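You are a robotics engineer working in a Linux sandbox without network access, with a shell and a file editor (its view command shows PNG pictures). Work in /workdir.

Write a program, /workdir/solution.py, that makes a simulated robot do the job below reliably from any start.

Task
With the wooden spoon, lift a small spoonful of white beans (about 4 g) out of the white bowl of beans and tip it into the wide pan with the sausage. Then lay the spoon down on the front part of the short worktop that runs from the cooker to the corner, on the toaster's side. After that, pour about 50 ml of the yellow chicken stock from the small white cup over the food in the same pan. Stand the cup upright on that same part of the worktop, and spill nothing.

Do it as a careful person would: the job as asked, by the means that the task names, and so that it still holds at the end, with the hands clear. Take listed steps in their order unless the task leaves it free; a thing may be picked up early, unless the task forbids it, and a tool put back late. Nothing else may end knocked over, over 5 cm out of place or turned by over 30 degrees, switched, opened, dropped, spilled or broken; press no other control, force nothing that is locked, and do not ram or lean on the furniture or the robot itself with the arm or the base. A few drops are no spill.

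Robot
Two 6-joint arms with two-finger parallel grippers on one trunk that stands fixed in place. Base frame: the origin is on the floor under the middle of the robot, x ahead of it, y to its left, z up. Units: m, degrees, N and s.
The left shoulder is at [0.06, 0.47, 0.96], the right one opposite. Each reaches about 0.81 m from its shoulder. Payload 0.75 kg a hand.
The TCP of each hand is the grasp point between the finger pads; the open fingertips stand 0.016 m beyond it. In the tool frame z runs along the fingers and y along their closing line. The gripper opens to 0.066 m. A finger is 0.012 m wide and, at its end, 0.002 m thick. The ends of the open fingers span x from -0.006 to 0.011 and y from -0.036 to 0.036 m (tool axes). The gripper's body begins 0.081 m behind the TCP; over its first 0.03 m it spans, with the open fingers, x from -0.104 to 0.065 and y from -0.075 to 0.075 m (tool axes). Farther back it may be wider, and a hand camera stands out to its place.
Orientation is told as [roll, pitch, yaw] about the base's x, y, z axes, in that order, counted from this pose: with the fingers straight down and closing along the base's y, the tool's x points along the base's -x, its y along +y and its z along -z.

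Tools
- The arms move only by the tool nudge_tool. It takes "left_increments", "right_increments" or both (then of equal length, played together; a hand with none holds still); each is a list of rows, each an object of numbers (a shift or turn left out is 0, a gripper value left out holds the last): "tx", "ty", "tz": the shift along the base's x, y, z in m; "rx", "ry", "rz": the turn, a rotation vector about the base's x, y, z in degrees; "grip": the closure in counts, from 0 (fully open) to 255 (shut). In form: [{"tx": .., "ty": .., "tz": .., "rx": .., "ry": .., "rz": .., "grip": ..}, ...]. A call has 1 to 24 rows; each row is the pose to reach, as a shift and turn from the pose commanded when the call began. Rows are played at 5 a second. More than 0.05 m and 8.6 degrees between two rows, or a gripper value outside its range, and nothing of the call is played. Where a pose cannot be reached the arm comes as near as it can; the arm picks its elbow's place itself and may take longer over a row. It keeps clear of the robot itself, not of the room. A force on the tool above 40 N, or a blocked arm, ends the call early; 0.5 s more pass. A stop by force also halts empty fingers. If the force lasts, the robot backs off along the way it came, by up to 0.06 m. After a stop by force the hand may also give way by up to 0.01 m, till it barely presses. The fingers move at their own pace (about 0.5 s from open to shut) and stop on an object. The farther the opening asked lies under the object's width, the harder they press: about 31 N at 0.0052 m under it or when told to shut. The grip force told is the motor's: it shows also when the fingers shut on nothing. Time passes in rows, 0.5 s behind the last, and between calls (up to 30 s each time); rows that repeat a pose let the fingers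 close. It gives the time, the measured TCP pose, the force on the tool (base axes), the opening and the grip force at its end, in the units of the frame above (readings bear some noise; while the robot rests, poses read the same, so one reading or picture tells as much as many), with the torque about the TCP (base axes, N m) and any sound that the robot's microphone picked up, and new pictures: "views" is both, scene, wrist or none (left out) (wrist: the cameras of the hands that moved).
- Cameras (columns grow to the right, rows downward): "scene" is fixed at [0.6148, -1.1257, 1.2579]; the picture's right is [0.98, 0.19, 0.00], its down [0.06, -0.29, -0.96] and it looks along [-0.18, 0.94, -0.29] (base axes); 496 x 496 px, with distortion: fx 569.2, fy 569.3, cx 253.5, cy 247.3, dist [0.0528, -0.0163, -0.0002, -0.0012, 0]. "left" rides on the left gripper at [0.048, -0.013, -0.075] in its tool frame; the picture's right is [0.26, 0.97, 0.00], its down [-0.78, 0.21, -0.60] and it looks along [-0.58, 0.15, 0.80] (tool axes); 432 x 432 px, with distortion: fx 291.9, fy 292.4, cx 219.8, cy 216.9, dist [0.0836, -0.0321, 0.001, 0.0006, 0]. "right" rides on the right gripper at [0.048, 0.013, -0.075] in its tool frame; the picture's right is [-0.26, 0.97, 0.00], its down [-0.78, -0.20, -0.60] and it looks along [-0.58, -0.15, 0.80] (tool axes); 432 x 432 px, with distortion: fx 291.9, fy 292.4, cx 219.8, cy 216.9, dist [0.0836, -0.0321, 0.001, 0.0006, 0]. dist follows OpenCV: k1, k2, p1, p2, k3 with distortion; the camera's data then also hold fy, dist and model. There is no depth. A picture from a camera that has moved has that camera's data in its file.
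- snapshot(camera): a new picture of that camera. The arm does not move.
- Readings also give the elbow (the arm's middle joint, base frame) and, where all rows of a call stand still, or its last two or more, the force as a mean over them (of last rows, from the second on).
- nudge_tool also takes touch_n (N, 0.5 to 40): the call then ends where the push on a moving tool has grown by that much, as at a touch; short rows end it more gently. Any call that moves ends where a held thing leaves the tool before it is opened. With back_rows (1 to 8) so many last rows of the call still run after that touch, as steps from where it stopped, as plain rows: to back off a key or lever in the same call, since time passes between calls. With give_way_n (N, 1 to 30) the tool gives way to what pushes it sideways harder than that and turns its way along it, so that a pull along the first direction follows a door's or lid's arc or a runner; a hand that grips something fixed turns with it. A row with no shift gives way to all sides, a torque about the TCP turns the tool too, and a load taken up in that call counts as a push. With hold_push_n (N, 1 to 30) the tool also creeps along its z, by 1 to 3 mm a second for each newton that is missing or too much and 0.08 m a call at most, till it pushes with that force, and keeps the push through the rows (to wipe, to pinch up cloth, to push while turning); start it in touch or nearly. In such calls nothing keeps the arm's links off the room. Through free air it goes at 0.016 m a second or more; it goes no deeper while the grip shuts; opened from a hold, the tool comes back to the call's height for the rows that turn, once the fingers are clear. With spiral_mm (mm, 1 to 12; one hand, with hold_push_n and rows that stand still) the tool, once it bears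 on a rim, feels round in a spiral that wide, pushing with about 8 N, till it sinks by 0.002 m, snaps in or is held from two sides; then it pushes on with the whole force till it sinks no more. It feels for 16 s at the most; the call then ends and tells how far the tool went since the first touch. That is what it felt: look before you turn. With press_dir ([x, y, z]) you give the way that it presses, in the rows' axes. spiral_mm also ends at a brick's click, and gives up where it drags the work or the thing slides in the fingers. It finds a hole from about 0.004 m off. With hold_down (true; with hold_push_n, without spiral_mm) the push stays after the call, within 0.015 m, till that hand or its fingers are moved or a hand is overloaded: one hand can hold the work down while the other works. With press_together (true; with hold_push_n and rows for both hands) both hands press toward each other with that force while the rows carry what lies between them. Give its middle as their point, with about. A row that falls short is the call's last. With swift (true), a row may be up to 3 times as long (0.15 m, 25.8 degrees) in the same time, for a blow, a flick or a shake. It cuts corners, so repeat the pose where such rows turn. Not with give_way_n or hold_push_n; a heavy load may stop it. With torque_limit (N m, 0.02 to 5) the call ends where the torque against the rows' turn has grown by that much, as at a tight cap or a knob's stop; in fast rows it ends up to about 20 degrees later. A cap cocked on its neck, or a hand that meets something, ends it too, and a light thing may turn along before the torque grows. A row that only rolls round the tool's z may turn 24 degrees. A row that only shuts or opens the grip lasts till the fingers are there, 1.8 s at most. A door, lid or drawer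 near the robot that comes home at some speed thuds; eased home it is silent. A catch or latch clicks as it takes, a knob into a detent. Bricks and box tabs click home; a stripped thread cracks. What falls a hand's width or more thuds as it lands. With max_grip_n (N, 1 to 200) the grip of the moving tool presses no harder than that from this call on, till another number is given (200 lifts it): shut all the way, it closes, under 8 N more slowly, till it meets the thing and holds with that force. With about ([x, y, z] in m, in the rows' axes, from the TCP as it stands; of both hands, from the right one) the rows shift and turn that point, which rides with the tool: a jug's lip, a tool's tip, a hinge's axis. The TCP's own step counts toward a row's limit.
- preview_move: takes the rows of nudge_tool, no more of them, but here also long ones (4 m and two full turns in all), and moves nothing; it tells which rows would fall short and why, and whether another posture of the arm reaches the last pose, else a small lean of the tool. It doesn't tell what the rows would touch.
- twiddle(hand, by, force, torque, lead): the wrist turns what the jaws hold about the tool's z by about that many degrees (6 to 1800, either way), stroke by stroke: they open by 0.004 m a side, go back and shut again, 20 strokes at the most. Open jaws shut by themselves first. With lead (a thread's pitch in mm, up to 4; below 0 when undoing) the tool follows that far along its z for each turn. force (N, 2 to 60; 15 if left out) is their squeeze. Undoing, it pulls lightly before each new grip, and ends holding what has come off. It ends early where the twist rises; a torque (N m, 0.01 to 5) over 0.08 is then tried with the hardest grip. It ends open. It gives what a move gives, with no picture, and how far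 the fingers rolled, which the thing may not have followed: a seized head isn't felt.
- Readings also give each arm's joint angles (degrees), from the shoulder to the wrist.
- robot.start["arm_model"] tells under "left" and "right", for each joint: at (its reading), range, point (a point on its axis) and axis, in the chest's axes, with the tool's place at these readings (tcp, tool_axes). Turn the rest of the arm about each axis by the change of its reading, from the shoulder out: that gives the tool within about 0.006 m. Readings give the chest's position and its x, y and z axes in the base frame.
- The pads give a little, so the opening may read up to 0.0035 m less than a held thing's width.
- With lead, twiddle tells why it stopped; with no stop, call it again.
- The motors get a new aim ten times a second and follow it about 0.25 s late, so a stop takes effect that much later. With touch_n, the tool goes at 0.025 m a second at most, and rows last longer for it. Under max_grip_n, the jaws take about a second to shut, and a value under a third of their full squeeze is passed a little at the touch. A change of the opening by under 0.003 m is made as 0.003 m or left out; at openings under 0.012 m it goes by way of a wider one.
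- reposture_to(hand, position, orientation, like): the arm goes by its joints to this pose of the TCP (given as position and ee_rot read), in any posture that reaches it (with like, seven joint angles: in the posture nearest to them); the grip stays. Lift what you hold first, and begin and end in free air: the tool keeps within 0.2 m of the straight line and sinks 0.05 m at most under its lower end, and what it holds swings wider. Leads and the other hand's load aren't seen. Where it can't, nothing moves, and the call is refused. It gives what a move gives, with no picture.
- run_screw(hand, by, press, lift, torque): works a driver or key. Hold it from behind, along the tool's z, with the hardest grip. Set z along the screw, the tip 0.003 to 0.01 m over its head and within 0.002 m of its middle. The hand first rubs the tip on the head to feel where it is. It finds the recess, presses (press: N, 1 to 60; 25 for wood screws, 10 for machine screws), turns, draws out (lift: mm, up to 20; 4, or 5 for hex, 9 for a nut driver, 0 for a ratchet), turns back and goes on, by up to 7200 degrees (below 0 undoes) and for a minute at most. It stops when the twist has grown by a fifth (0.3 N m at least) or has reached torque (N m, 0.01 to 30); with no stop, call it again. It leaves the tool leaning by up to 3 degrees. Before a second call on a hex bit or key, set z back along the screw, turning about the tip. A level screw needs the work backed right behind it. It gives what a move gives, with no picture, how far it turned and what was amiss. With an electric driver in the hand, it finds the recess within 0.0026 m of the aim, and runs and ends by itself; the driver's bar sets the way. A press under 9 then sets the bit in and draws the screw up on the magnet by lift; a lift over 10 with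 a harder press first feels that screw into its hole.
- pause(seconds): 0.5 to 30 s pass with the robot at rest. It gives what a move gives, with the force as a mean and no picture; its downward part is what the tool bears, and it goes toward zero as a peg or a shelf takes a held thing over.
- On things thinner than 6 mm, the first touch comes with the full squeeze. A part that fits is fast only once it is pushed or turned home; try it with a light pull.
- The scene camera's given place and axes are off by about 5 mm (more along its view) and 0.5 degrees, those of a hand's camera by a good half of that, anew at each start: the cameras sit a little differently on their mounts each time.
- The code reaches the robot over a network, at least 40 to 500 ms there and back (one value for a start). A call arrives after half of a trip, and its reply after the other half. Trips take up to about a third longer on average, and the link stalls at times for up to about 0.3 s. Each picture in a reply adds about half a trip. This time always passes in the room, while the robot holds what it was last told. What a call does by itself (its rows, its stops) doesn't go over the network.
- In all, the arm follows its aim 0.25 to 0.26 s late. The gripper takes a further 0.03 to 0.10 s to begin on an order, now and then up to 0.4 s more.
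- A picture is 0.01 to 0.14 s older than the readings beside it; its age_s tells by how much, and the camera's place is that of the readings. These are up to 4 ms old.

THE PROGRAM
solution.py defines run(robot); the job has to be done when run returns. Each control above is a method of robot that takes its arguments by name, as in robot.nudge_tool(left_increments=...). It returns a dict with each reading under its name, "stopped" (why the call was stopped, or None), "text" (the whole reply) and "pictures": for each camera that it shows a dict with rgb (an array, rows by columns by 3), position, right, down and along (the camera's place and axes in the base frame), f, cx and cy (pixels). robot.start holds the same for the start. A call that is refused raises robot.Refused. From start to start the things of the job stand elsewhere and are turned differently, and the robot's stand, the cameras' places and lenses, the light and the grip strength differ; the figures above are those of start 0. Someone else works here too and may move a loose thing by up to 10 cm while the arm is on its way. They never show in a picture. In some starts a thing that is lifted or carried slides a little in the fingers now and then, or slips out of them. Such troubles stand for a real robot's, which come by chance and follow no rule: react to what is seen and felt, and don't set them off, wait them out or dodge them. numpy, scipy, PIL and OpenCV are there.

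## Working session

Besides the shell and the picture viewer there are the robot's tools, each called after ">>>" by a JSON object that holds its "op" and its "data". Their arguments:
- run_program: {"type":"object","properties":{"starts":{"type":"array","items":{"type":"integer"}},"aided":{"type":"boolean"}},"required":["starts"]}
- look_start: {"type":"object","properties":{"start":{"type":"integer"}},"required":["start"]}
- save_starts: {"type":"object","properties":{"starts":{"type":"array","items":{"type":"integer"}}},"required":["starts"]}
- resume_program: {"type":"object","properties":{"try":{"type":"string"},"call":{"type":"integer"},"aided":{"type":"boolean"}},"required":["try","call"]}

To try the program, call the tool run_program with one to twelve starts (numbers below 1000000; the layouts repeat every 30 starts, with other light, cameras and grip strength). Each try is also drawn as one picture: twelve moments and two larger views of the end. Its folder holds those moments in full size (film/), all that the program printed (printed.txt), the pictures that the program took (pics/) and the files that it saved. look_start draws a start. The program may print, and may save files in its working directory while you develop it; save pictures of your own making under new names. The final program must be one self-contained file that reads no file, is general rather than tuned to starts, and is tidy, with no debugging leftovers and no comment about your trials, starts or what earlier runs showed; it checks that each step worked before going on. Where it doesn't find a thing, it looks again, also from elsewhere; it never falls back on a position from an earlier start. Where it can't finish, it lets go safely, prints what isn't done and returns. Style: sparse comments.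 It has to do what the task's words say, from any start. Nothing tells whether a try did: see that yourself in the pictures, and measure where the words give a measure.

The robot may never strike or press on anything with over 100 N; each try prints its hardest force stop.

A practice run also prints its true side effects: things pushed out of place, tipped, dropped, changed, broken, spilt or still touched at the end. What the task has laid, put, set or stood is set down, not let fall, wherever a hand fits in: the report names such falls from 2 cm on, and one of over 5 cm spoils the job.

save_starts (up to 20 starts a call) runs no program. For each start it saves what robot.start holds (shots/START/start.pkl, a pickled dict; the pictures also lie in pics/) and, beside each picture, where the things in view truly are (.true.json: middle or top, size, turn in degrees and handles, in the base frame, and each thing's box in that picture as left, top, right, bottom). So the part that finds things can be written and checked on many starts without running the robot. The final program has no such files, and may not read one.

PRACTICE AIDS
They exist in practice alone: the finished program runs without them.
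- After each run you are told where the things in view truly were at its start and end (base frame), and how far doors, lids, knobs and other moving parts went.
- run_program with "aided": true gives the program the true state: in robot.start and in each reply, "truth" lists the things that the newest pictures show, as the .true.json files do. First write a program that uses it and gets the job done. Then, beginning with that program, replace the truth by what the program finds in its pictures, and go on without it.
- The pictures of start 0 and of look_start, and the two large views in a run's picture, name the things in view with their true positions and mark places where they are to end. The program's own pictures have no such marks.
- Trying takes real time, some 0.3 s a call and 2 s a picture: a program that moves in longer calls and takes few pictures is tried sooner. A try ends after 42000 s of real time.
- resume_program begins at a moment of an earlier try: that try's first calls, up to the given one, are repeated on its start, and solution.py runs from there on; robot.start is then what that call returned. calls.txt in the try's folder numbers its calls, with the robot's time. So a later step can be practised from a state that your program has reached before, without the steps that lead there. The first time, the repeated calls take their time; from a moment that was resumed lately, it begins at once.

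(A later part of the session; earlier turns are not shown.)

```bash
cd /workdir && cat src/22_held.py src/23_count.py src/24_cup.py src/26_room.py src/30_arm.py
```

```text
# ---------------------------------------------------------------- the spoon in the hand

PAD = 0.004
HANDLE_SHAPE = (-0.29, -0.23, -0.17, -0.12, -0.08, -0.04), (0.005, 0.0056, 0.006, 0.0055, 0.005, 0.0046)


def head_rim(t):
    """Points on the rim of the spoon's head, in the spoon's frame."""
    return np.stack([HEAD_LENGTH / 2 * np.cos(t), HEAD_WIDTH / 2 * np.sin(t) * (1 + 0.115 * np.cos(t)), 0 * t + 0.0035], -1)


def seat_depth(opening):
    """The fingers close in toward their tips, so the opening tells how deep the handle lies."""
    return 0.010 - (0.0092 - opening) / 0.26


def seat_pose(seat):
    """The spoon's pose in the tool frame, from its lever, its place on the pads, and its lean, yaw and roll."""
    seat = np.asarray(seat, float)
    R = DOWN @ Rotation.from_euler('YZX', seat[..., 3:], degrees=True).as_matrix()
    return np.stack([0 * seat[..., 0] + PAD, seat[..., 1], seat[..., 2]], -1) + R[..., 0] * seat[..., :1], R


def held_outline(picture, seats):
    """For each seat: pixels on the spoon's edge, pixels just ahead of them, and which the fingers leave in view."""
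    origin, R = seat_pose(seats)
    eye = np.einsum('ni,nij->nj', picture.to_tool(picture.eye) - origin, R)
    along = np.linspace(0.06, -0.06, 40) - seats[:, :1]
    side = unit(np.cross(eye, X))[:, None] * np.interp(along, *HANDLE_SHAPE)[..., None]
    t = np.radians(np.linspace(-150, 150, 50))
    axis, rims = along[..., None] * X, [np.broadcast_to(head_rim(t + d), (len(seats), 50, 3)) for d in (0, 0.01)]
    on = np.concatenate([axis + side, axis - side, rims[0]], 1)
    ahead = np.concatenate([axis + side - 1e-4 * X, axis - side + 1e-4 * X, rims[1]], 1)
    on, ahead = (np.einsum('nij,nkj->nki', R, points) + origin[:, None] for points in (on, ahead))
    eye = picture.to_tool(picture.eye)
    past = eye + (on - eye) * ((eye[0] - 0.021) / np.maximum(eye[0] - on[..., :1], 1e-3))
    gap = picture.width / 2 + 0.092 * (0.016 - past[..., 2])
    seen = (on[..., 0] > 0.016) | ((on[..., 0] < -0.014) & (past[..., 1] < gap - 0.0008) & (on[..., 1] < 0.002))
    return picture.project(picture.from_tool(on)), picture.project(picture.from_tool(ahead)), seen


def fit_seat(picture, tint, guess):
    """How the spoon sits in the fingers, and the share of its outline that was seen."""
    r, g, _ = np.moveaxis(cv2.GaussianBlur(picture.rgb, (0, 0), 0.8), 2, 0)
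    image = (r - np.exp(tint[0]) * g) / (cv2.GaussianBlur(g, (0, 0), 6) + 25)
    seat = np.r_[guess[0], -0.0005, seat_depth(picture.width) - 0.002, 20, 0, guess[5]]
    for reach, spans, counts in ((4, (0, 0, 0.004, 30, 0, 0), (1, 1, 3, 41, 1, 1)),
                                 (2, (0, 0.0006, 0.002, 2.5, 0.3, 14), (1, 3, 3, 7, 3, 5))):
        seats = lattice(seat, spans, counts)
        on, ahead, seen = held_outline(picture, seats)
        score = (np.clip(contrast(image, on, ahead, reach), -0.1, 0.12) * seen).sum(1)
        seat = seats[(score - 0.01 * np.abs(seats - guess)[:, [3, 5]].sum(1)).argmax()]
    seen = held_outline(picture, seat[None])[2][0]
    seat, good = fit_outline(image, lambda v: [part[0, seen] for part in held_outline(picture, v[None])[:2]], seat,
                             np.array([0.001, 0.0003, 0.002, 3, 0.3, 2]), (4, 3), 0.012)
    fit_seat.parts = [(good[m[seen]].sum(), m[seen].sum()) for m in ((np.arange(130) < 80) & (np.arange(130) % 40 > 20), np.arange(130) >= 80)]  #D
    return seat, good.mean()


DISH = Grid(-0.044, 0.044, -0.032, 0.032, 0.0005)
BEAN_AREA = 1.15e-4


def find_dish(picture, head, axes):
    """The spoon's head as seen from straight above, or None."""
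    r, _, b = np.moveaxis(cv2.GaussianBlur(picture.rgb, (0, 0), 0.8), 2, 0)
    image = (r - b) / np.percentile(r - b, 99)
    t = np.radians(np.linspace(-160, 160, 60))

    def outline(v):
        return [picture.project(v[..., None, :3] + head_rim(t + d) @ axes.T @ turn(Z, -v.flat[3])) for d in (0, 0.01)]

    places = lattice(np.r_[head, 0], (0.06, 0.06, 0.015, 0), (41, 41, 3, 1))
    place = places[np.clip(contrast(image, *outline(places), 4), -0.1, 0.3).sum(1).argmax()]
    place, good = fit_outline(image, outline, place, np.array([0.004, 0.004, 0.01, 4]), (6, 4, 3), 0.03)
    note('dish', np.round(place - np.r_[head, 0], 3), good.mean())  #D
    if good.mean() < 0.45:
        return None
    return picture.sample(picture.rgb, place[:3] + DISH.points(0.0035) @ (turn(Z, place[3]) @ axes).T)


def count_beans(dish):
    """The number of beans on the spoon's head, reckoned both by their bright middles and by their area."""
    x, y = np.moveaxis(DISH.xy / [HEAD_LENGTH / 2, HEAD_WIDTH / 2], 2, 0)
    out = np.hypot(x, y / (1 + 0.115 * x))
    r, _, b = np.moveaxis(cv2.GaussianBlur(dish, (0, 0), 1.5) + 6, 2, 0)
    pale = np.log(b / r)
    pale -= np.percentile(pale[out < 0.9], 30)
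    beans = grow(shrink((pale > 0.25) & (b > 1.1 * np.percentile(b[out < 0.9], 30)) & (out < 1.0) & (x > -0.8), 7), 7)
    bumps = (cv2.GaussianBlur(np.log(b), (0, 0), 4) - cv2.GaussianBlur(np.log(b), (0, 0), 9) > 0.24) & (out < 0.92)
    beans = np.any([np.zeros_like(beans)] + [blob for blob in blobs(beans, 160) if bumps[blob].any()], 0)
    relief = b * beans / np.percentile(b[beans], 90) if beans.any() else 0 * b
    relief = cv2.GaussianBlur(relief, (0, 0), 5) - cv2.GaussianBlur(relief, (0, 0), 9)
    middles = (relief >= cv2.dilate(relief, cv2.getStructuringElement(cv2.MORPH_ELLIPSE, (19, 19)))) & (relief > 0.04) & beans
    note('beans', middles.sum(), round(beans.sum() * DISH.step ** 2 / BEAN_AREA, 1))  #D
    count_beans.masks = beans, middles  #D
    return (middles.sum() + beans.sum() * DISH.step ** 2 / BEAN_AREA) / 2


# ---------------------------------------------------------------- the cup

BORE, DEPTH = 0.0217, 0.067


def headroom(picture, foot):
    """How far the stock stands under the rim of the standing cup, or None.

    The stock shows as a lens, bounded by the near side of the rim and by its own far edge.
    """
    rim = foot + Z * (CUP_HEIGHT - 0.0005)
    away = (rim - picture.eye)[:2] / (picture.eye[2] - rim[2])

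    def outline(v):
        x, y, depth = np.split(v, 3, -1)
        half = np.arccos(np.clip(np.linalg.norm(away) * depth / (2 * BORE), 0, 0.9))
        t = np.radians(bearing(away) + np.repeat([0, 180], 30)) + half * np.tile(np.linspace(-0.8, 0.8, 30), 2)
        z = rim[2] - depth * np.repeat([1, 0], 30)
        return [picture.project(np.stack([x + BORE * np.cos(t - d), y + BORE * np.sin(t - d), z], -1)) for d in (0, 0.01)]

    _, green, blue = cv2.split(cv2.morphologyEx(cv2.GaussianBlur(picture.rgb, (0, 0), 0.6), cv2.MORPH_OPEN, np.ones((3, 3))))
    white = (blue + 8) / (green + 8)
    guesses = lattice([*rim[:2], 0.035], (0.0028, 0.0028, 0.03), (9, 9, 51))
    guesses = guesses[guesses[:, 2] * np.linalg.norm(away) < 1.8 * BORE]
    guess = guesses[np.clip(contrast(np.log(white), *outline(guesses), 2), -0.1, 0.8).sum(1).argmax()]
    v, good = fit_outline(white, outline, guess, np.array([0.002, 0.002, 0.005]), (2.5, 2.5), 0.025)
    note('headroom', guess[2], v, good.mean())  #D
    return v[2] if min(good[:30].mean(), good[30:].mean()) > 0.5 else None


def headroom_after(tilt):
    """How far under the rim the stock stands again after the cup was tilted so far."""
    u = np.linspace(-1, 1, 201)
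    return np.average(np.minimum(BORE * (1 - u) * np.tan(np.radians(tilt)), DEPTH), weights=np.sqrt(1 - u * u))


def millilitres(drop):
    return 1e6 * np.pi * BORE ** 2 * drop


GRIP_HEIGHT, GRIP_POINT = 0.03, np.array([PAD, 0, -0.016])


def hold_pose(hold):
    """The cup's foot and axes in the tool frame, from its shift on the pads, the hand's lean and its roll."""
    hold = np.asarray(hold, float)
    R = DOWN @ Rotation.from_euler('YX', hold[..., 3:] * [1, -1], degrees=True).as_matrix()
    return GRIP_POINT + np.einsum('...ij,...j->...i', R, hold[..., :3] - Z * GRIP_HEIGHT), R


def cup_outline(picture, holds):
    """For each hold: pixels on the cup's sides, rim and foot, and pixels just ahead of them."""
    foot, R = hold_pose(holds)
    eye = np.einsum('ni,nij->nj', picture.to_tool(picture.eye) - foot, R)
    s = np.linspace(-0.9, 0.9, 20) + np.array([[0], [0.01]])
    side, one = np.interp(s, (-1, 1), (0.008, 0.071)), np.ones_like(s)
    height = np.hstack([side, 0.0715 * one, 0.079 - side, 0.0005 + 0.004 * s ** 4])[:, None]
    angle = (np.arctan2(eye[:, 1:2], eye[:, :1])
             + np.hstack([one, -s, -one, s])[:, None] * np.arccos(CUP_RADIUS / np.hypot(eye[:, :1], eye[:, 1:2])))
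    radius = np.interp(height, (0.0005, 0.003, 0.008, 0.07), (0.021, 0.0232, 0.024, CUP_RADIUS))
    points = np.stack([radius * np.cos(angle), radius * np.sin(angle), height + 0 * angle], -1)
    return picture.project(picture.from_tool(np.einsum('nij,anpj->anpi', R, points) + foot[:, None]))


def fit_hold(picture, guess, spans):
    """How the cup sits in the fingers, within so much of the guess, and the share of its outline that was seen.

    Only sharp edges round a smooth face count, as the hand throws soft shadows and the food is full of edges.
    """
    image = np.log(cv2.GaussianBlur(picture.rgb[..., 1:].mean(2), (0, 0), 1.0) + 15)
    sides, steps = np.arange(80) // 20 % 2 == 0, np.array([0.001, 0.0004, 0.0002, 1.5, 0.75])

    def scores(holds, part):
        outline = cup_outline(picture, holds)[:, :, part]
        near, far = (cv2.blur(contrast(image, *outline, reach), (5, 1)) for reach in (2, 6))
        rough = sum(np.clip(np.abs(contrast(image, *outline, 2, aside)) - 0.06, 0, 0.1) for aside in (14, 22))
        sharp = np.clip(np.abs(near) - 0.5 * np.abs(far - near), 0, 0.1)
        return (sharp - rough).sum(1) - np.abs(holds - guess) @ [10, 0, 8, 0.01, 0] - 9 * (holds[:, 2] > 0.012)

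    def search(hold, span, part):
        holds = lattice(hold, span, 2 * np.round(span / steps).astype(int) + 1)
        return holds[scores(holds, part).argmax()]

    def refine(hold):
        hold, good = fit_outline(image, lambda v: cup_outline(picture, v[None])[:, 0], hold,
                                 np.array([0.001, 0.0005, 0.001, 1.5, 1]), (3,), 0.012, signed=False)
        pixels = cup_outline(picture, hold[None])[0, 0]
        return hold, good.sum() / max(45, ((pixels > 0) & (pixels < len(image))).all(1).sum())

    fits = [refine(guess)]
    for slide in np.arange(0, spans[2], 0.03):
        hold = search(guess - [0, 0, slide, 0, 0], np.multiply(spans, [1, 1, 0, 1, 1]), sides)
        fits.append(refine(search(hold, np.array([0.001, 0, spans[2] - slide, 1.5, 0]), ~sides)))
    return fits[scores(np.array([hold for hold, _ in fits]), slice(None)).argmax()]


# ---------------------------------------------------------------- keeping clear

PAN_RADIUS, PAN_RIM, FOOD_TOP = 0.157, 0.99, 0.944


def box(xs, ys, zs):
    return np.stack(np.meshgrid(xs, ys, zs), -1).reshape(-1, 3)


BODY = np.vstack([box((-0.027, 0.027), np.linspace(-0.077, 0.077, 9), (-0.081, -0.111)),
                  box((-0.11, -0.06), (-0.025, 0.025), (-0.1, -0.155)),
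                  box((0.035, 0.067), (-0.005, 0.033), (-0.07, -0.11)),
                  box((-0.03, 0.03), (-0.03, 0.03), np.linspace(-0.13, -0.23, 5))])


def hand_shape(opening):
    """Points that wrap the hand, in the tool frame."""
    return np.vstack([BODY] + [box((-0.006 - 0.15 * back, 0.011 + 0.1 * back),
                                   np.array([-1, 1]) * (opening / 2 + 0.003 + 0.3 * back), 0.016 - back)
                               for back in np.linspace(0, 0.09, 7)])


def placed(pose, points):
    return pose[0] + points @ pose[1].T


class Room:
    """The worktop's edges, the line behind which it is crowded, and where things were last seen."""

    def __init__(self, front, side):
        self.front, self.side, self.back = front, side, front + 0.275
        self.bowl = self.cup = self.spoon = self.pan = None

    def on_front(self, p):
        return 0.03 < p[0] - self.front < 0.3 and 0.03 < self.side - p[1] < 0.48

    def solids(self, points):
        """For each thing: its name, how far the points lie beside it, and its height."""
        x, y, _ = points.T
        yield 'back', np.maximum(self.back - x, y - self.side + 0.04), 1.11
        yield 'robot', apart(points, SHOULDER['right']) - 0.07, 1.3
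        if self.bowl is not None:
            yield 'bowl', apart(points, self.bowl) - BOWL_RADIUS, TOP + BOWL_HEIGHT
        if self.cup is not None:
            yield 'cup', apart(points, self.cup) - CUP_RADIUS, TOP + CUP_HEIGHT
        if self.spoon is not None:
            head, way = self.spoon
            along = np.clip((points - head) @ way, HEAD_LENGTH / 2 - SPOON_LENGTH, 0.012)
            half = np.where(along > -0.02, HEAD_WIDTH / 2, 0.007)
            yield 'spoon', apart(points, head + along[:, None] * way) - half, head[2] + 0.004
        if self.pan is not None:
            r = apart(points, self.pan)
            sector = 0.82 * np.abs(y - self.pan[1]) - 0.57 * np.abs(x - self.pan[0])
            yield 'pan', r - PAN_RADIUS, FOOD_TOP
            yield 'pan', np.abs(r - PAN_RADIUS + 0.003) - 0.008, PAN_RIM
            yield 'pan', np.max([PAN_RADIUS - r, r - 0.47, sector], 0), np.interp(r, (0.16, 0.3), (0.995, 1.02))

    def sunk(self, points, margin, skip=()):
        """How far the points have to rise to stay the margin clear of all things but those named."""
        return max((height + margin - points[:, 2])[beside < margin].max(initial=-1.0)
                   for name, beside, height in self.solids(points) if name not in skip)


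# ---------------------------------------------------------------- moving

OPEN, SHUT = 0, 255
FRICTION = np.array([0.15, 0.85, 0.45, 0.2, 0.2, 0.1])


def counts_for(opening):
    return round(SHUT * (1 - opening / 0.066))


def between(a, b, step=0.03, degrees=6.0):
    """Poses on the straight way from a to b, without a."""
    shift, w = b[0] - a[0], rotvec(b[1] @ a[1].T)
    n = int(np.ceil(max(1, np.linalg.norm(shift) / step, np.linalg.norm(w) / degrees)))
    return [(a[0] + shift * k / n, spin(w * k / n) @ a[1]) for k in range(1, n + 1)]


def raised(pose, by):
    return pose[0] + Z * by, pose[1]


def backed(pose, by):
    return pose[0] - pose[1][:, 2] * by, pose[1]


class Arm:
    """An arm, moved in true poses."""

    def __init__(self, robot, side):
        self.robot, self.side, self.reply, self.model = robot, side, robot.start, Model(side)
        self.lead, self.trim = np.zeros(6), np.zeros(6)
        self.home, self.holds = self.read, None
        self.start_anew()

    def start_anew(self):
        self.order = self.read
        self.aimed = inverse(self.side, *self.order)

    @property
    def read(self):
        return read_pose(self.reply, self.side)

    @property
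    def pose(self):
        return self.model.true(*self.read)

    @property
    def goal(self):
        return self.model.true(*forward(self.side, self.aimed))

    @property
    def width(self):
        return self.reply[self.side + '_width']

    def follow(self, poses, grip=(), free=True, **touch):
        """Play the poses as rows, leading the joints by their friction and sag."""
        if not self.model.reaches(*poses, spare=-4):
            raise Trouble('a pose is out of reach')
        orders, last = [], self.order
        for pose in poses:
            q = self.model.joints(*pose)
            self.lead = np.clip(self.lead + 2 * (q - self.aimed), -FRICTION, FRICTION)
            self.aimed = q
            orders += between(last, forward(self.side, q + self.lead + self.trim), 0.048, 8.4)
            last = orders[-1]
        for first in range(0, len(orders), 24):
            part = orders[first:first + 24]
            rows = [dict(zip(('tx', 'ty', 'tz', 'rx', 'ry', 'rz'),
                             np.r_[p - self.order[0], rotvec(R @ self.order[1].T)].tolist())) for p, R in part]
            for row, counts in zip(rows, np.ravel(grip)):
                row['grip'] = int(counts)
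            self.reply = self.robot.nudge_tool(**{self.side + '_increments': rows}, **touch)
            self.order = part[-1]
            log('move', self.reply, side=self.side, aimed=self.aimed, order=self.order, x=self.model.x, shift=self.model.camera_shift)  #D
            stopped = self.reply['stopped'] or ('out of reach' in self.reply['text'] and 'the arm fell short')
            if stopped:
                note('stopped:', self.reply['stopped'], [s for s in self.reply['text'].split('\n') if 'reach' in s])  #D
                self.start_anew()
                if touch:
                    return
                raise (Lost if 'left the tool' in stopped else Trouble)(stopped)
        if free:
            self.trim = np.clip(self.trim + 0.7 * (self.aimed - inverse(self.side, *self.read)), -3, 3)
        note('   err', np.round((self.pose[0] - self.goal[0]) * 1000, 1), np.round(rotvec(self.pose[1] @ self.goal[1].T), 1), self.reply[self.side + '_wrist_force'], self.width)  #D

    def go(self, *poses, step=0.03, degrees=6.0, **options):
        """Move through the poses in straight lines."""
        poses = [self.goal, *poses]
        self.follow([p for a, b in zip(poses, poses[1:]) for p in between(a, b, step, degrees)], **options)

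    def swing(self, pose, **options):
        """Move to the pose joint by joint, well above everything."""
        start, end = self.aimed, self.model.joints(*pose)
        if np.allclose(start, end, atol=0.3) and not options:
            return
        n = max(len(between(self.goal, pose, 0.036, 7.0)), int(np.abs(end - start).max() / 7))
        self.follow([self.model.true(*forward(self.side, q)) for q in np.linspace(start, end, n + 1)[1:]], **options)

    def carry(self, pose, clear, pace=1.0):
        """Move a load smoothly round the shoulder to the pose, in as low a bow as leaves each pose clear."""
        start, base = self.goal, SHOULDER[self.side]
        a, b = (backed(end, HAND)[0] - base for end in (start, pose))
        sweep, reach = bearing(b) - bearing(a), max(np.linalg.norm(a), np.linalg.norm(b), 0.555)
        b, short = turn(Z, -sweep) @ b, rotvec(turn(Z, -sweep) @ pose[1] @ start[1].T)
        turns = [short, short - 360 * unit(short)] if np.linalg.norm(short) > 150 else [short]
        for bow, tuck, lag, w in product(np.arange(0, 0.13, 0.02), (0, 0.04, 0.08, 0.12), (1, 0.5, 2), turns):
            span = apart(start[0], pose[0]) + abs(start[0] - pose[0])[2] + 2 * bow + tuck
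            poses, n = [], int(max(span / 0.02, np.linalg.norm(w) / 4 * max(lag, 1 / lag)) / pace)
            for s in 0.5 - 0.5 * np.cos(np.linspace(0, np.pi, n + 4)[1:]):
                wrist = a + (b - a) * s + (Z * bow - level(bearing(a)) * tuck) * np.sin(np.pi * s)
                wrist[:2] *= min(1, np.sqrt(max(reach ** 2 - wrist[2] ** 2, 0.01)) / np.hypot(*wrist[:2]))
                R = turn(Z, sweep * s) @ spin(w * s ** lag) @ start[1]
                poses.append(backed((base + turn(Z, sweep * s) @ wrist, R), -HAND))
            if self.model.reaches(*poses, spare=-2) and all(map(clear, poses)):
                return self.follow(poses)
        raise Trouble('there is no free way to carry the load')

    def rise(self):
        """Go straight up, over the things on the worktop."""
        p, R = self.goal
        self.go((at_height(p, max(p[2], TOP + 0.13)), R), step=0.02)

    def go_home(self):
        self.swing(self.model.true(*self.home))

    def settle(self, within=0.001, tries=4):
        """Trim the order till the readings show the hand at its goal."""
        for _ in range(tries):
            (p, R), goal = self.pose, self.goal
            if np.linalg.norm(p - goal[0]) < within and np.linalg.norm(rotvec(R @ goal[1].T)) < 600 * within:
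                break
            self.follow([goal])

    def set_grip(self, counts):
        self.follow([self.goal] * 3, grip=counts, free=False)
        return self.width

    def let_go(self, counts):
        """Ease the fingers off what they hold, then open them to these counts."""
        steps = [counts_for(self.width + more) for more in (-0.001, 0.0025, 0.006, 0.0095)]
        self.follow([self.goal] * 10, grip=np.repeat([*steps, counts], 2), free=False)

    def sight(self, distance, ahead):
        """The point in the tool frame that the camera shows so far off, so far ahead of the fingers' way."""
        eye = np.array([0.05, 0.013 if self.side == 'right' else -0.013, -0.073])
        return eye + unit([-ahead, -7.7 * eye[1], 1]) * distance

    def gaze(self, target, heading, distance, lean=0, ahead=0.45):
        """The steepest pose in reach that shows the target, by default between the open fingertips."""
        for R in (aim(heading, lean + more) for more in range(0, 75, 3)):
            pose = target - R @ self.sight(distance, ahead), R
            if self.model.reaches(pose):
                return pose
        raise Trouble('no view of the place is in reach')

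    def look(self):
        shot = self.robot.snapshot(camera=self.side)
        log('look', {**self.reply, **shot}, side=self.side, x=self.model.x, shift=self.model.camera_shift)  #D
        return Picture({**self.reply, 'pictures': shot['pictures']}, self.model)
```

```bash
cd /workdir && cat src/40_job.py src/70_run.py dev/debug.py
```

```text
# ---------------------------------------------------------------- the job

SURVEY = [(np.array(p), aim(*angles)) for p, angles in (
    ((0.33, -0.36, 1.15), (0, -6)), ((0.33, -0.27, 1.10), (-40, 0)), ((0.36, -0.2, 1.10), (-70, 10)),
    ((0.38, -0.33, 1.12), (-30, -15)), ((0.28, -0.42, 1.07), (15, 10)), ((0.33, -0.55, 1.10), (65, 0, 10)),
    ((0.33, -0.2, 1.15), (45, -5)))]
PAN_VIEWS = [(np.array(p), aim(*angles)) for p, angles in (
    ((0.33, -0.08, 1.16), (45, 18)), ((0.40, -0.12, 1.18), (60, 20)), ((0.27, -0.02, 1.18), (20, 20)))]
FINDERS = {'spoon': find_spoon, 'bowl': find_bowl, 'cup': find_cup, 'pan': find_food}


def radial(p, side='right'):
    return bearing(p - SHOULDER[side])


def middle(found):
    return found[0] - found[1] * 0.06 if isinstance(found, tuple) else found


class Cook:
    """The two arms and what is known of the room."""

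    def __init__(self, robot):
        self.robot, self.arm, self.helper = robot, Arm(robot, 'right'), Arm(robot, 'left')
        self.room = self.tint = self.post = self.pan_picture = None

    def survey(self):
        arm = self.arm
        pictures = [Picture(arm.reply, arm.model)]
        self.tint = pictures[0].tint()
        for shift in (0, 0.04):
            for p, R in SURVEY:
                arm.swing((p + X * shift, R))
                pictures.append(arm.look())
                tag('survey')  #D
            model, linked = calibrate_joints(pictures, self.tint, calibrate_fingers(pictures, arm.model))
            edges = find_edges(pictures, self.tint)
            note('model', linked, model.x, edges)  #D
            if linked >= 6 and edges:
                break
        else:
            raise Trouble('the worktop was not recognised')
        arm.model, self.room = model, Room(*edges)
        for name in ('spoon', 'bowl', 'cup'):
            sightings = (FINDERS[name](picture, self.tint) for picture in pictures)
            setattr(self.room, name, next((found for found in sightings if found is not None), None))
        self.find_pan()

    def find_pan(self):
        """Locate the pan, and picture it with the left hand to notice later if it was moved."""
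        self.locate('pan')
        self.post = self.helper.gaze(self.room.pan, radial(self.room.pan, 'left') - 10, 0.38, 20, 0.25)
        self.helper.swing(self.post)
        self.pan_picture = self.helper.look()

    def pan_moved(self):
        self.helper.swing(self.post)
        picture = self.helper.look()
        tag('post')  #D
        shift = food_shift(self.pan_picture, picture, self.room.pan)
        if shift.any():
            self.room.pan, self.pan_picture = self.room.pan + shift, picture
        return shift.any()

    def views(self, name):
        """Poses from which to look for the thing, the likeliest first."""
        known = getattr(self.room, name)
        if name == 'pan':
            yield from PAN_VIEWS
        elif known is not None:
            heading = bearing(known[1]) if name == 'spoon' else radial(known)
            for aside, distance in ((0, 0.2), (-35, 0.23), (35, 0.23)):
                try:
                    yield self.arm.gaze(at_height(middle(known), 0.96), heading + aside, distance, -3)
                except Trouble:
                    pass
        yield from SURVEY

    def locate(self, name):
        """Look for the thing; tells the picture that showed it."""
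        for pose in self.views(name):
            self.arm.swing(pose, grip=OPEN)
            picture = self.arm.look()
            found = FINDERS[name](picture, self.tint)
            tag(name); note(name, found)  #D
            if found is not None:
                setattr(self.room, name, found)
                return picture
        raise Trouble(f'the {name} is not to be seen')

    def watch(self, name):
        """Look at the thing till two looks agree; tells the last picture."""
        last = None
        for _ in range(6):
            picture = self.locate(name)
            place = middle(getattr(self.room, name))
            if last is not None and apart(place, last) < 0.004:
                return picture
            last = place
        raise Trouble(f'the {name} does not stay in one place')


class Chore:
    """Work with a thing in the right hand; points(pose) wraps hand and thing."""

    def __init__(self, cook):
        self.cook, self.arm, self.helper, self.room = cook, cook.arm, cook.helper, cook.room

    def clear(self, pose, margin, skip=()):
        return self.room.sunk(self.points(pose), margin, skip) <= 0

    def fits(self, poses, margin, skip=()):
        return self.arm.model.reaches(*poses) and all(self.clear(pose, margin, skip) for pose in poses)

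    def carry(self, pose, pace=1.0):
        """Carry the thing to the pose, no nearer to anything than at the two ends."""
        margin = next((m for m in (0.01, 0.005, 0) if all(self.clear(end, m + 0.001) for end in (self.arm.goal, pose))), -0.01)
        self.arm.carry(pose, lambda passed: self.clear(passed, margin), pace)


def persist(arm, step):
    """Do the step; after a slip or another setback, begin it again from how things then stand."""
    for tries_left in range(4, -1, -1):
        try:
            return step()
        except Trouble as trouble:
            note('SETBACK', trouble, [(f.name, f.lineno) for f in traceback.extract_tb(trouble.__traceback__)][1:])  #D
            if isinstance(trouble, Lost):
                arm.holds = None
                arm.set_grip(OPEN if arm.width > 0.02 else counts_for(0.024))
            if not tries_left:
                raise
            arm.rise()


def run(robot):
    cook = Cook(robot)
    note('V', V)  #D
    steps = ['tip the beans into the pan', 'lay the spoon down', 'pour the stock', 'stand the cup on the worktop']
    try:
        cook.survey()
        beans, broth = Beans(cook), Stock(cook)
        for step in (beans.serve, beans.put_away, broth.serve, broth.put_away):
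            persist(cook.arm, step)
            steps.pop(0)
    except (Trouble, robot.Refused) as trouble:
        note(traceback.format_exc())  #D
        print(f'Not done: {", ".join(steps)} ({trouble}).')
    try:
        if cook.arm.holds:
            cook.arm.holds.set_down()
        cook.arm.rise()
        cook.arm.go_home()
        cook.helper.go_home()
    except (Trouble, robot.Refused) as trouble:
        print(f'Not done: bring the hands clear ({trouble}).')
import pickle, traceback
LOG, NOTES = [], open('notes.txt', 'w')
np.set_printoptions(suppress=True, linewidth=200, precision=4)
def log(kind, reply, **extra):
    LOG.append(dict(kind=kind, reply=dict(reply), **extra))
def note(*a):
    n = sum(l['kind'] in ('move', 'look', 'pause') for l in LOG)
    print(f'[{n}]', *a, file=NOTES, flush=True)
def truth(arm, name):
    for l in LOG[::-1]:
        for t in l['reply'].get('truth', []):
            if t['name'] == name: return t
def debugged(f):
    def run(robot):
        log('start', robot.start)
        try: f(robot)
        except Exception: note(traceback.format_exc()); print('CRASH', traceback.format_exc()[-120:])
        finally:
            for l in LOG:
                if l['reply'].get('pictures'):
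                    l['reply']['pictures'] = {k: {**p, 'rgb': cv2.imencode('.jpg', np.asarray(p['rgb'], np.uint8), [cv2.IMWRITE_JPEG_QUALITY, 97, cv2.IMWRITE_JPEG_SAMPLING_FACTOR, cv2.IMWRITE_JPEG_SAMPLING_FACTOR_444])[1]} for k, p in l['reply']['pictures'].items()}
            pickle.dump(LOG, open('log.pkl', 'wb'))
    return run
def tag(name, **extra):
    LOG[-1].update(tag=name, **extra)
```

```bash
cd /workdir && cat src/50_beans.py
```

```text
class Beans(Chore):
    """Spooning from the bowl."""

    WANTED = 4  # a bean weighs a gram
    LEVER, LEAN = 0.11, 20
    CARRY, RIM = 1.04, TOP + BOWL_HEIGHT
    TIP = head_rim(0.0)
    SHAPE = np.vstack([head_rim(np.radians(np.arange(0, 360, 30))), [0, 0, -0.008],
                       box(np.linspace(HEAD_LENGTH / 2 - SPOON_LENGTH, -0.04, 18), (-0.005, 0.005), -0.005)])

    def __init__(self, cook):
        super().__init__(cook)
        self.seat = self.level = None
        self.load, self.steepest = 0, 46
        self.tipped = self.askew = False

    def holding(self, point, heading, pitch=0, roll=0, part=np.zeros(3), seat=None):
        """The hand's pose that puts this part of the spoon at the point."""
        at, axes = seat_pose(self.seat if seat is None else seat)
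        R = turn(Z, heading) @ turn(Y, pitch) @ turn(X, roll)
        return point - R @ part - R @ axes.T @ at, R @ axes.T

    def points(self, pose):
        return placed(pose, np.vstack([hand_shape(0.012), placed(seat_pose(self.seat), self.SHAPE)]))

    def gauge(self):
        """Find the bowl and how high the beans lie in it."""
        arm, room = self.arm, self.room
        for aside in (55, -40, 30):
            first = self.cook.watch('bowl')
            arm.swing(arm.gaze(room.bowl + Z * 0.05, radial(room.bowl) + aside, 0.2, -3))
            self.level = bean_level([first, arm.look()], room.bowl)
            if self.level is not None:
                return
        raise Trouble('the beans are not to be seen')

    def plan_pinch(self):
        """The seat and the opening with which the fingers have room round the lying handle."""
        head, way = self.room.spoon
        skip = ['spoon', 'bowl'] if head[2] > self.RIM else ['spoon']
        seats = [np.array([lever, 0, 0.01, 0, 0, roll]) for lever in np.arange(0.07, 0.175, 0.01) for roll in range(-30, 31, 10)]
        seats.sort(key=lambda seat: abs(seat[0] - self.LEVER) + abs(seat[5]) / 450)
        for margin, tried in ((0.012, 5), (0.006, 25), (0.002, None)):
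            for seat, opening in product(seats[:tried], (0.04, 0.024)):
                grip = self.holding(head - Z * 0.006, bearing(way), seat=seat)
                if (self.room.sunk(placed(grip, hand_shape(opening)), margin, skip) <= 0
                        and self.arm.model.reaches(grip, raised(grip, 0.11), spare=0)):
                    note('pinch', margin, seat, opening)  #D
                    return seat, opening
        raise Trouble('there is no room for the fingers at the spoon')

    def close_in(self):
        """Bring the open fingers round the handle, looking on the way; tells whether the spoon stayed put."""
        arm, room = self.arm, self.room
        self.seat, opening = self.plan_pinch()
        for height in (0.11, 0.07, 0.025):
            head, way = room.spoon
            if height < 0.07 and opening < 0.04:
                arm.set_grip(counts_for(opening))
            pose = self.holding(head + Z * (height - 0.006), bearing(way))
            arm.swing(pose, grip=counts_for(0.04)) if height > 0.1 else arm.go(pose)
            arm.settle(0.003, 1)
            picture = arm.look()
            found, shift = find_spoon(picture, self.cook.tint), handle_shift(picture, self.cook.tint, head, way)
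            tag('spoon'); note('spoon', height, found and found[0] - head, shift)  #D
            if found is None and shift is None:
                return False
            room.spoon = found or (head + shift, way)
            if np.linalg.norm(room.spoon[0] - head) > 0.01:
                return False
        grip = self.holding(room.spoon[0] - Z * 0.006, bearing(room.spoon[1]))
        arm.go(raised(grip, 0.008), step=0.012)
        arm.settle(0.0015, 2)
        arm.go(grip, step=0.004, free=False)
        return True

    def take(self):
        """Pinch the lying handle and lift the spoon."""
        arm, room = self.arm, self.room
        for _ in range(5):
            self.cook.watch('spoon')
            if self.close_in():
                opening = arm.width
                if 0.006 < arm.set_grip(SHUT) < 0.014:
                    (p, R), across, room.spoon = raised(arm.goal, 0.01), np.cross(Z, room.spoon[1]), None
                    arm.holds, self.load = self, 0
                    free = ((p + across * d, R) for d in (0, 0.01, -0.01, 0.02, -0.02))
                    p, R = next((pose for pose in free if self.fits([pose], 0.008)), (p, R))
                    arm.go((p, R), (at_height(p, self.CARRY + 0.015), R), step=0.015)
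                    self.check_seat(True)
                    return
                arm.set_grip(counts_for(opening))
            arm.rise()
        raise Trouble('the spoon could not be gripped')

    def check_seat(self, anew=False, picture=None):
        """Look how the spoon sits in the fingers; tells whether it has slid."""
        seat, seen = fit_seat(picture or self.arm.look(), self.cook.tint, self.seat)
        tag('seat', seat=self.seat, bowl=self.room.bowl, pan=self.room.pan, at=traceback.extract_stack()[-2].name); note('seat', anew, seat, seen, self.arm.width); true_tip(self, seat)  #D
        self.askew = seen < 0.5 or abs(seat[5] - self.seat[5]) > (16 if anew or picture else 25) or self.arm.width < 0.0045
        slid = seen >= 0.5 and (anew or (np.abs(seat - self.seat)[2:4] > [0.003, 2.5]).any())
        if slid:
            self.seat = np.r_[self.seat[:2], seat[2:4], self.seat[4:]]
        return slid

    def sits_well(self, within=8):
        lever, _, depth, lean, _, roll = self.seat
        return (not self.askew and self.arm.width > 0.0053 and depth < 0.005
                and (lever, roll) == (self.LEVER, 0) and abs(lean - self.LEAN) < within)

    def sight_bowl(self):
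        """Look past the spoon's handle whether the bowl is still in its place, else find it from higher up."""
        arm, room = self.arm, self.room
        for distance in (0.19, 0.26, 0.28, 0.3, 0.26, 0.3):
            ways = product((0, -10, -20, -30)[:1 if self.load else 4], (0, 0.03, 0.06), (70, 55, 40, 85, 20, 0))
            views = ((room.bowl + Z * BOWL_HEIGHT - X * back, self.holding(Z, heading, pitch)[1]) for pitch, back, heading in ways)
            poses = ((target - R @ arm.sight(distance, 0.15), R) for target, R in views)
            self.carry(next((pose for pose in poses if self.fits([pose], 0.012)), arm.goal))
            picture = arm.look()
            found, seen = fit_china(picture, room.bowl, BOWL_SHAPE, 0.012)
            tag('bowl', bowl=room.bowl); note('bowl', distance, found - room.bowl, seen)  #D
            found = found if seen > 0.25 else find_bowl(picture, self.cook.tint, 0.3)
            if found is not None:
                moved, room.bowl = apart(found, room.bowl), found
                if moved < 0.005:
                    self.check_seat(picture=picture)
                    return
        raise Trouble('the bowl is not to be seen')

    def plan_rest(self, seat):
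        """Where the spoon can lie across the bowl's rim: the middle of its head, and its heading."""
        bowl = self.room.bowl
        for margin in (0.02, 0.012, 0.006, 0.002):
            for heading, aside in product(sorted(range(-130, 141, 5), key=lambda h: abs(h - 65)), (0.005, 0.015, 0.03)):
                head = at_height(bowl + level(heading) * 0.12 + level(heading + 90) * aside * np.sign(heading), self.RIM + 0.007)
                poses = [self.holding(head + Z * h, heading, seat=s) for h in (0, 0.035) for s in (self.seat, seat)]
                if self.fits(poses[:1], margin, ['bowl']) and self.arm.model.reaches(*poses):
                    note('rest', margin, heading, aside)  #D
                    return head, heading
        raise Trouble('there is no room to rest the spoon on the bowl')

    def reseat(self):
        """Rest the spoon across the bowl and take its handle deep between the fingers."""
        arm = self.arm
        seat = np.array([self.LEVER, 0, 0.001, self.LEAN, 0, 0])
        head, heading = self.plan_rest(seat)
        self.carry(self.holding(head + Z * 0.035, heading))
        self.check_seat()
        arm.go(self.holding(head + Z * 0.008, heading), step=0.015)
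        arm.settle(0.0015, 2)
        arm.go(self.holding(head, heading), step=0.004, free=False)
        arm.set_grip(200)
        if abs(self.seat[0] - self.LEVER) > 0.005 or self.seat[5]:
            arm.set_grip(175)
        self.seat = seat
        arm.go(self.holding(head - Z * 0.002, heading), step=0.006, degrees=4)
        arm.settle(0.0015, 2)
        arm.set_grip(SHUT)
        arm.go(self.holding(head + Z * 0.035, heading), step=0.012)
        self.check_seat(True)

    def dig(self, heading, keys):
        """Poses for the spoon's tip at so far past the bowl's middle, so high and so steep."""
        return [self.holding(at_height(self.room.bowl + level(heading) * u, z), heading, min(pitch, self.steepest),
                             part=self.TIP) for u, z, pitch in keys]

    def stroke(self, size):
        """The tip slides in along the spoon's own line, since a push from the side turns it in the fingers."""
        top, low = self.level, max(self.level - 0.013 - 0.002 * size, TOP + 0.014)
        under, end = top - low - 0.021, min(0.034 + 0.004 * size, 0.038)
        return ((-0.027, top + 0.014, 46), (under, (top + 2 * low) / 3 + 0.003, 42), ((under + end) / 2, low, 36),
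                (end, low + 0.003, 31), (end + 0.002, top, 21), (end, top + 0.025, 10), (end, self.RIM + 0.02, 3))

    def rocking(self, heading):
        spot = at_height(self.room.bowl - level(heading) * 0.005, self.RIM + 0.022)
        return [self.holding(spot, heading, 5, roll) for roll in (10, -10, 0)]

    def over_bowl(self, heading):
        return self.holding(at_height(self.room.bowl, self.CARRY - 0.01), heading)

    def hover(self):
        """Bring the level spoon over the bowl, in a heading that leaves room for the work there; tells that heading."""
        keys = (*self.stroke(6), (0.01, self.RIM - 0.004, 34))
        for margin, self.steepest in ((0.02, 46), (0.008, 46), (0.004, 42), (0.001, 38), (-0.004, 35)):
            for heading in sorted(range(-120, 131, 5), key=lambda h: abs(h - 60)):
                if self.fits([*self.dig(heading, keys), *self.rocking(heading), self.over_bowl(heading)], margin, ['bowl']):
                    note('HOVER', margin, self.steepest, heading)  #D
                    self.carry(self.over_bowl(heading))
                    return heading
        raise Trouble('there is no room to spoon from the bowl')

    def scoop(self, heading, size):
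        arm, keys = self.arm, self.stroke(size)
        arm.go(*self.dig(heading, keys[:1]), step=0.015, degrees=5)
        if self.check_seat():
            arm.go(*self.dig(heading, keys[:1]))
        arm.settle(0.0015, 2)
        self.load = self.WANTED
        arm.go(*self.dig(heading, keys[1:]), step=0.005, degrees=2.5, free=False)
        self.check_seat()

    def shed(self, heading, pitch):
        """Rock and dip the spoon over the bowl, so that loose beans fall back."""
        rocking = [pose for pose in self.rocking(heading) if self.arm.model.reaches(pose, spare=-2)]
        self.arm.go(*rocking, *self.dig(heading, [(0.02, self.RIM + 0.01, pitch / 2)]), step=0.012, degrees=5)
        dips = self.dig(heading, [(0.01, self.RIM - 0.004, dip) for dip in np.arange(pitch, pitch / 2, -2)])
        self.arm.go(*[next((dip for dip in dips if self.arm.model.reaches(dip, spare=-2)), dips[-1])] * 3, step=0.01, degrees=3)
        self.arm.go(*self.dig(heading, [(0.03, self.RIM + 0.02, 0)]), self.over_bowl(heading), step=0.012, degrees=5)
        if self.check_seat():
            self.arm.go(self.over_bowl(heading), step=0.012, degrees=5)

    def empty(self):
        """Turn the spoon over in the bowl, so that all beans on it run back."""
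        if not self.load:
            return
        heading = self.hover()
        for margin, (pitch, roll), side in product((0.012, 0.004), ((50, 55), (35, 65), (60, 35), (62, 0), (50, 0)), (1, -1)):
            poses = [self.holding(at_height(self.room.bowl, self.CARRY - 0.01 - 0.03 * s) - level(heading) * 0.012 * s,
                                  heading, pitch * s, side * roll * s) for s in np.linspace(0, 1, 7)]
            if self.fits(poses, margin, ['bowl']):
                note('EMPTY', margin, pitch, side * roll)  #D
                self.arm.go(*poses, poses[-1], degrees=5)
                self.arm.go(*poses[::-1], degrees=8)
                self.load = 0
                return
        raise Trouble('there is no room to empty the spoon')

    def station(self):
        """The place over the pan, as near its middle as the level spoon gets, where the beans are counted."""
        out = radial(self.room.pan)
        for back in np.arange(0.02, 0.2, 0.01):
            spot = at_height(self.room.pan - level(out) * back, self.CARRY)
            if self.arm.model.reaches(self.holding(spot, out), spare=3):
                return spot
        raise Trouble('the pan is out of reach')

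    def plan_tip(self, station):
        """Poses that turn the spoon over, low above the food."""
        pan, plans = self.room.pan, []
        out, shares = radial(pan), np.linspace(0.125, 1, 8)
        for aside, pitch, side in product((0, 20, 40), (0, 15, 30), (1, -1)):
            for back in np.arange(0, 0.111, 0.01):
                way = at_height(pan - level(out) * back, 0.97) - station
                poses = [self.holding(station + way * s, out - side * aside * s, pitch * s, side * 70 * s) for s in shares]
                poses = [raised(pose, max(0, self.room.sunk(self.points(pose), 0.018))) for pose in poses]
                heads = np.array([placed(pose, seat_pose(self.seat)[0]) for pose in poses[3:]])
                if self.arm.model.reaches(*poses) and apart(heads, pan).max() < 0.125:
                    plans.append((heads[:, 2].mean() + 0.5 * apart(heads, pan).mean() + 0.0002 * aside, poses))
                    plans[-1] += ((aside, pitch, side, back, heads[:, 2].mean()),)  #D
                    break
        if not plans:
            raise Trouble('the pan is out of reach')
        note('TIP', np.round(min(plans, key=lambda plan: plan[0])[2], 2).tolist())  #D
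        return min(plans, key=lambda plan: plan[0])[1]

    def overlook(self, spot):
        """The left hand's pose for a view down on the spoon's head."""
        for lean in range(45, 75, 5):
            R = aim(radial(spot, 'left'), lean) @ turn(Z, 140)
            pose = at_height(spot, self.CARRY) - R @ self.helper.sight(0.25, 0.6), R
            if self.helper.model.reaches(pose):
                return pose
        raise Trouble('no view of the spoon is in reach')

    def to_station(self):
        spot = self.station()
        self.carry(self.holding(spot, radial(spot)))

    def count(self):
        """Hold the spoon over the pan and count its beans with the left hand's camera."""
        for aside in (0, 0.03, -0.03):
            self.helper.swing(self.overlook(self.station() + X * aside))
            self.to_station()
            at, axes = seat_pose(self.seat)
            dish = find_dish(self.helper.look(), placed(self.arm.pose, at), self.arm.pose[1] @ axes)
            tag('count', D=0.001, S=0, head=placed(self.arm.pose, at), R=self.arm.pose[1] @ axes, pan=self.room.pan)  #D
            if dish is not None:
                self.load = round(count_beans(dish))
                return
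        raise Trouble('the beans on the spoon are not to be seen')

    def mend_grip(self):
        """Seat the spoon anew; where it has rolled or is not made out, lay it down and pick it up first."""
        self.empty()
        if self.askew:
            note('RESET')  #D
            self.set_down()
            self.take()
            self.sight_bowl()
        self.reseat()

    def fill(self):
        """Spoon till the load is right; a load that is a little too large gets one steeper dip first."""
        size, scoops, trim = 0, 0, False
        for _ in range(30):
            self.sight_bowl()
            trim = not trim and 0 < self.load - self.WANTED <= 2 and self.sits_well(12)
            if not trim and not self.sits_well():
                self.mend_grip()
            elif not trim and self.load > 1:
                self.empty()
            heading = self.hover()
            if not trim:
                self.scoop(heading, size)
            if self.sits_well(14):
                self.shed(heading, 35 if trim else 30)
            if not self.sits_well(14):
                self.empty()
                continue
            self.count()
            note('COUNT', not trim, round(size * 10), 35 if trim else 30, self.load)  #D
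            scoops += not trim
            if abs(self.load - self.WANTED) <= (0 if scoops < 4 else 1 if scoops < 18 else 2):
                return
            if not trim:
                size = np.clip(size + np.clip((self.WANTED + 0.5 - self.load) / 3, -1, 1), -3, 6)
        raise Trouble('no spoonful of the right size could be had')

    def tip(self):
        """Turn the spoon over in the pan, and again if beans are seen to stay on it."""
        full = self.load
        for _ in range(2):
            while self.cook.pan_moved():
                self.to_station()
            start, poses = self.arm.goal, self.plan_tip(self.station())
            self.tipped = True
            self.arm.go(*poses, *poses[-1:] * 3, step=0.015, degrees=5)
            self.load = 0
            self.arm.go(*poses[::-1], start, degrees=8)
            self.count()
            if not self.load:
                return
        self.tipped = self.load < full
        if self.load > 1:
            raise Trouble('beans stay on the spoon')

    def serve(self):
        """Bring a spoonful of beans from the bowl into the pan."""
        if self.tipped:
            return
        if self.arm.holds is None:
            self.gauge()
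            self.take()
        self.fill()
        self.tip()

    def put_away(self):
        """Lay the spoon down, and look that it lies on the worktop's front part."""
        for _ in range(3):
            if self.arm.holds:
                self.set_down()
            self.cook.locate('spoon')
            head, way = self.room.spoon
            note('LAID', head, way)  #D
            if head[2] < self.RIM and self.room.on_front(head + way * (HEAD_LENGTH - SPOON_LENGTH) / 2):
                return
            self.take()
        raise Trouble('the spoon does not lie in its place')

    def set_down(self):
        """Lay the spoon on a free spot of the worktop's front part."""
        arm, room = self.arm, self.room
        self.empty()
        self.check_seat()
        spots = Grid(room.front + 0.045, room.front + 0.23, room.side - 0.41, room.side - 0.165, 0.015).points(TOP + 0.008)
        spots = sorted(spots.reshape(-1, 3), key=lambda s: apart(s, np.array([room.front + 0.06, room.side - 0.28, 0])))
        for margin, heading, spot in product((0.025, 0.012, 0.005, 0.001), (90, 80, 100, 65), spots):
            head = spot + level(heading) * (SPOON_LENGTH - HEAD_LENGTH) / 2
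            pose = self.holding(head, heading)
            if (self.fits([pose, raised(pose, self.CARRY - TOP)], margin) and self.points(pose)[:, 0].min() > room.front - 0.03
                    and room.sunk(placed(pose, hand_shape(0.024)), margin / 2) <= 0):
                break
        else:
            raise Trouble('there is no room for the spoon on the worktop')
        self.carry(self.holding(at_height(head, self.CARRY), heading))
        arm.go(self.holding(head + Z * 0.04, heading), step=0.02)
        self.check_seat()
        pose = self.holding(head, heading)
        pose = raised(pose, TOP - placed(pose, hand_shape(0.01))[:, 2].min())
        arm.go(raised(pose, 0.008), step=0.012)
        arm.settle(0.0015, 2)
        arm.go(pose, step=0.004, free=False)
        arm.let_go(counts_for(0.024))
        arm.holds, room.spoon = None, (at_height(head, TOP + HEAD_HEIGHT), level(heading))
        arm.go(raised(pose, 0.12), step=0.02)
```

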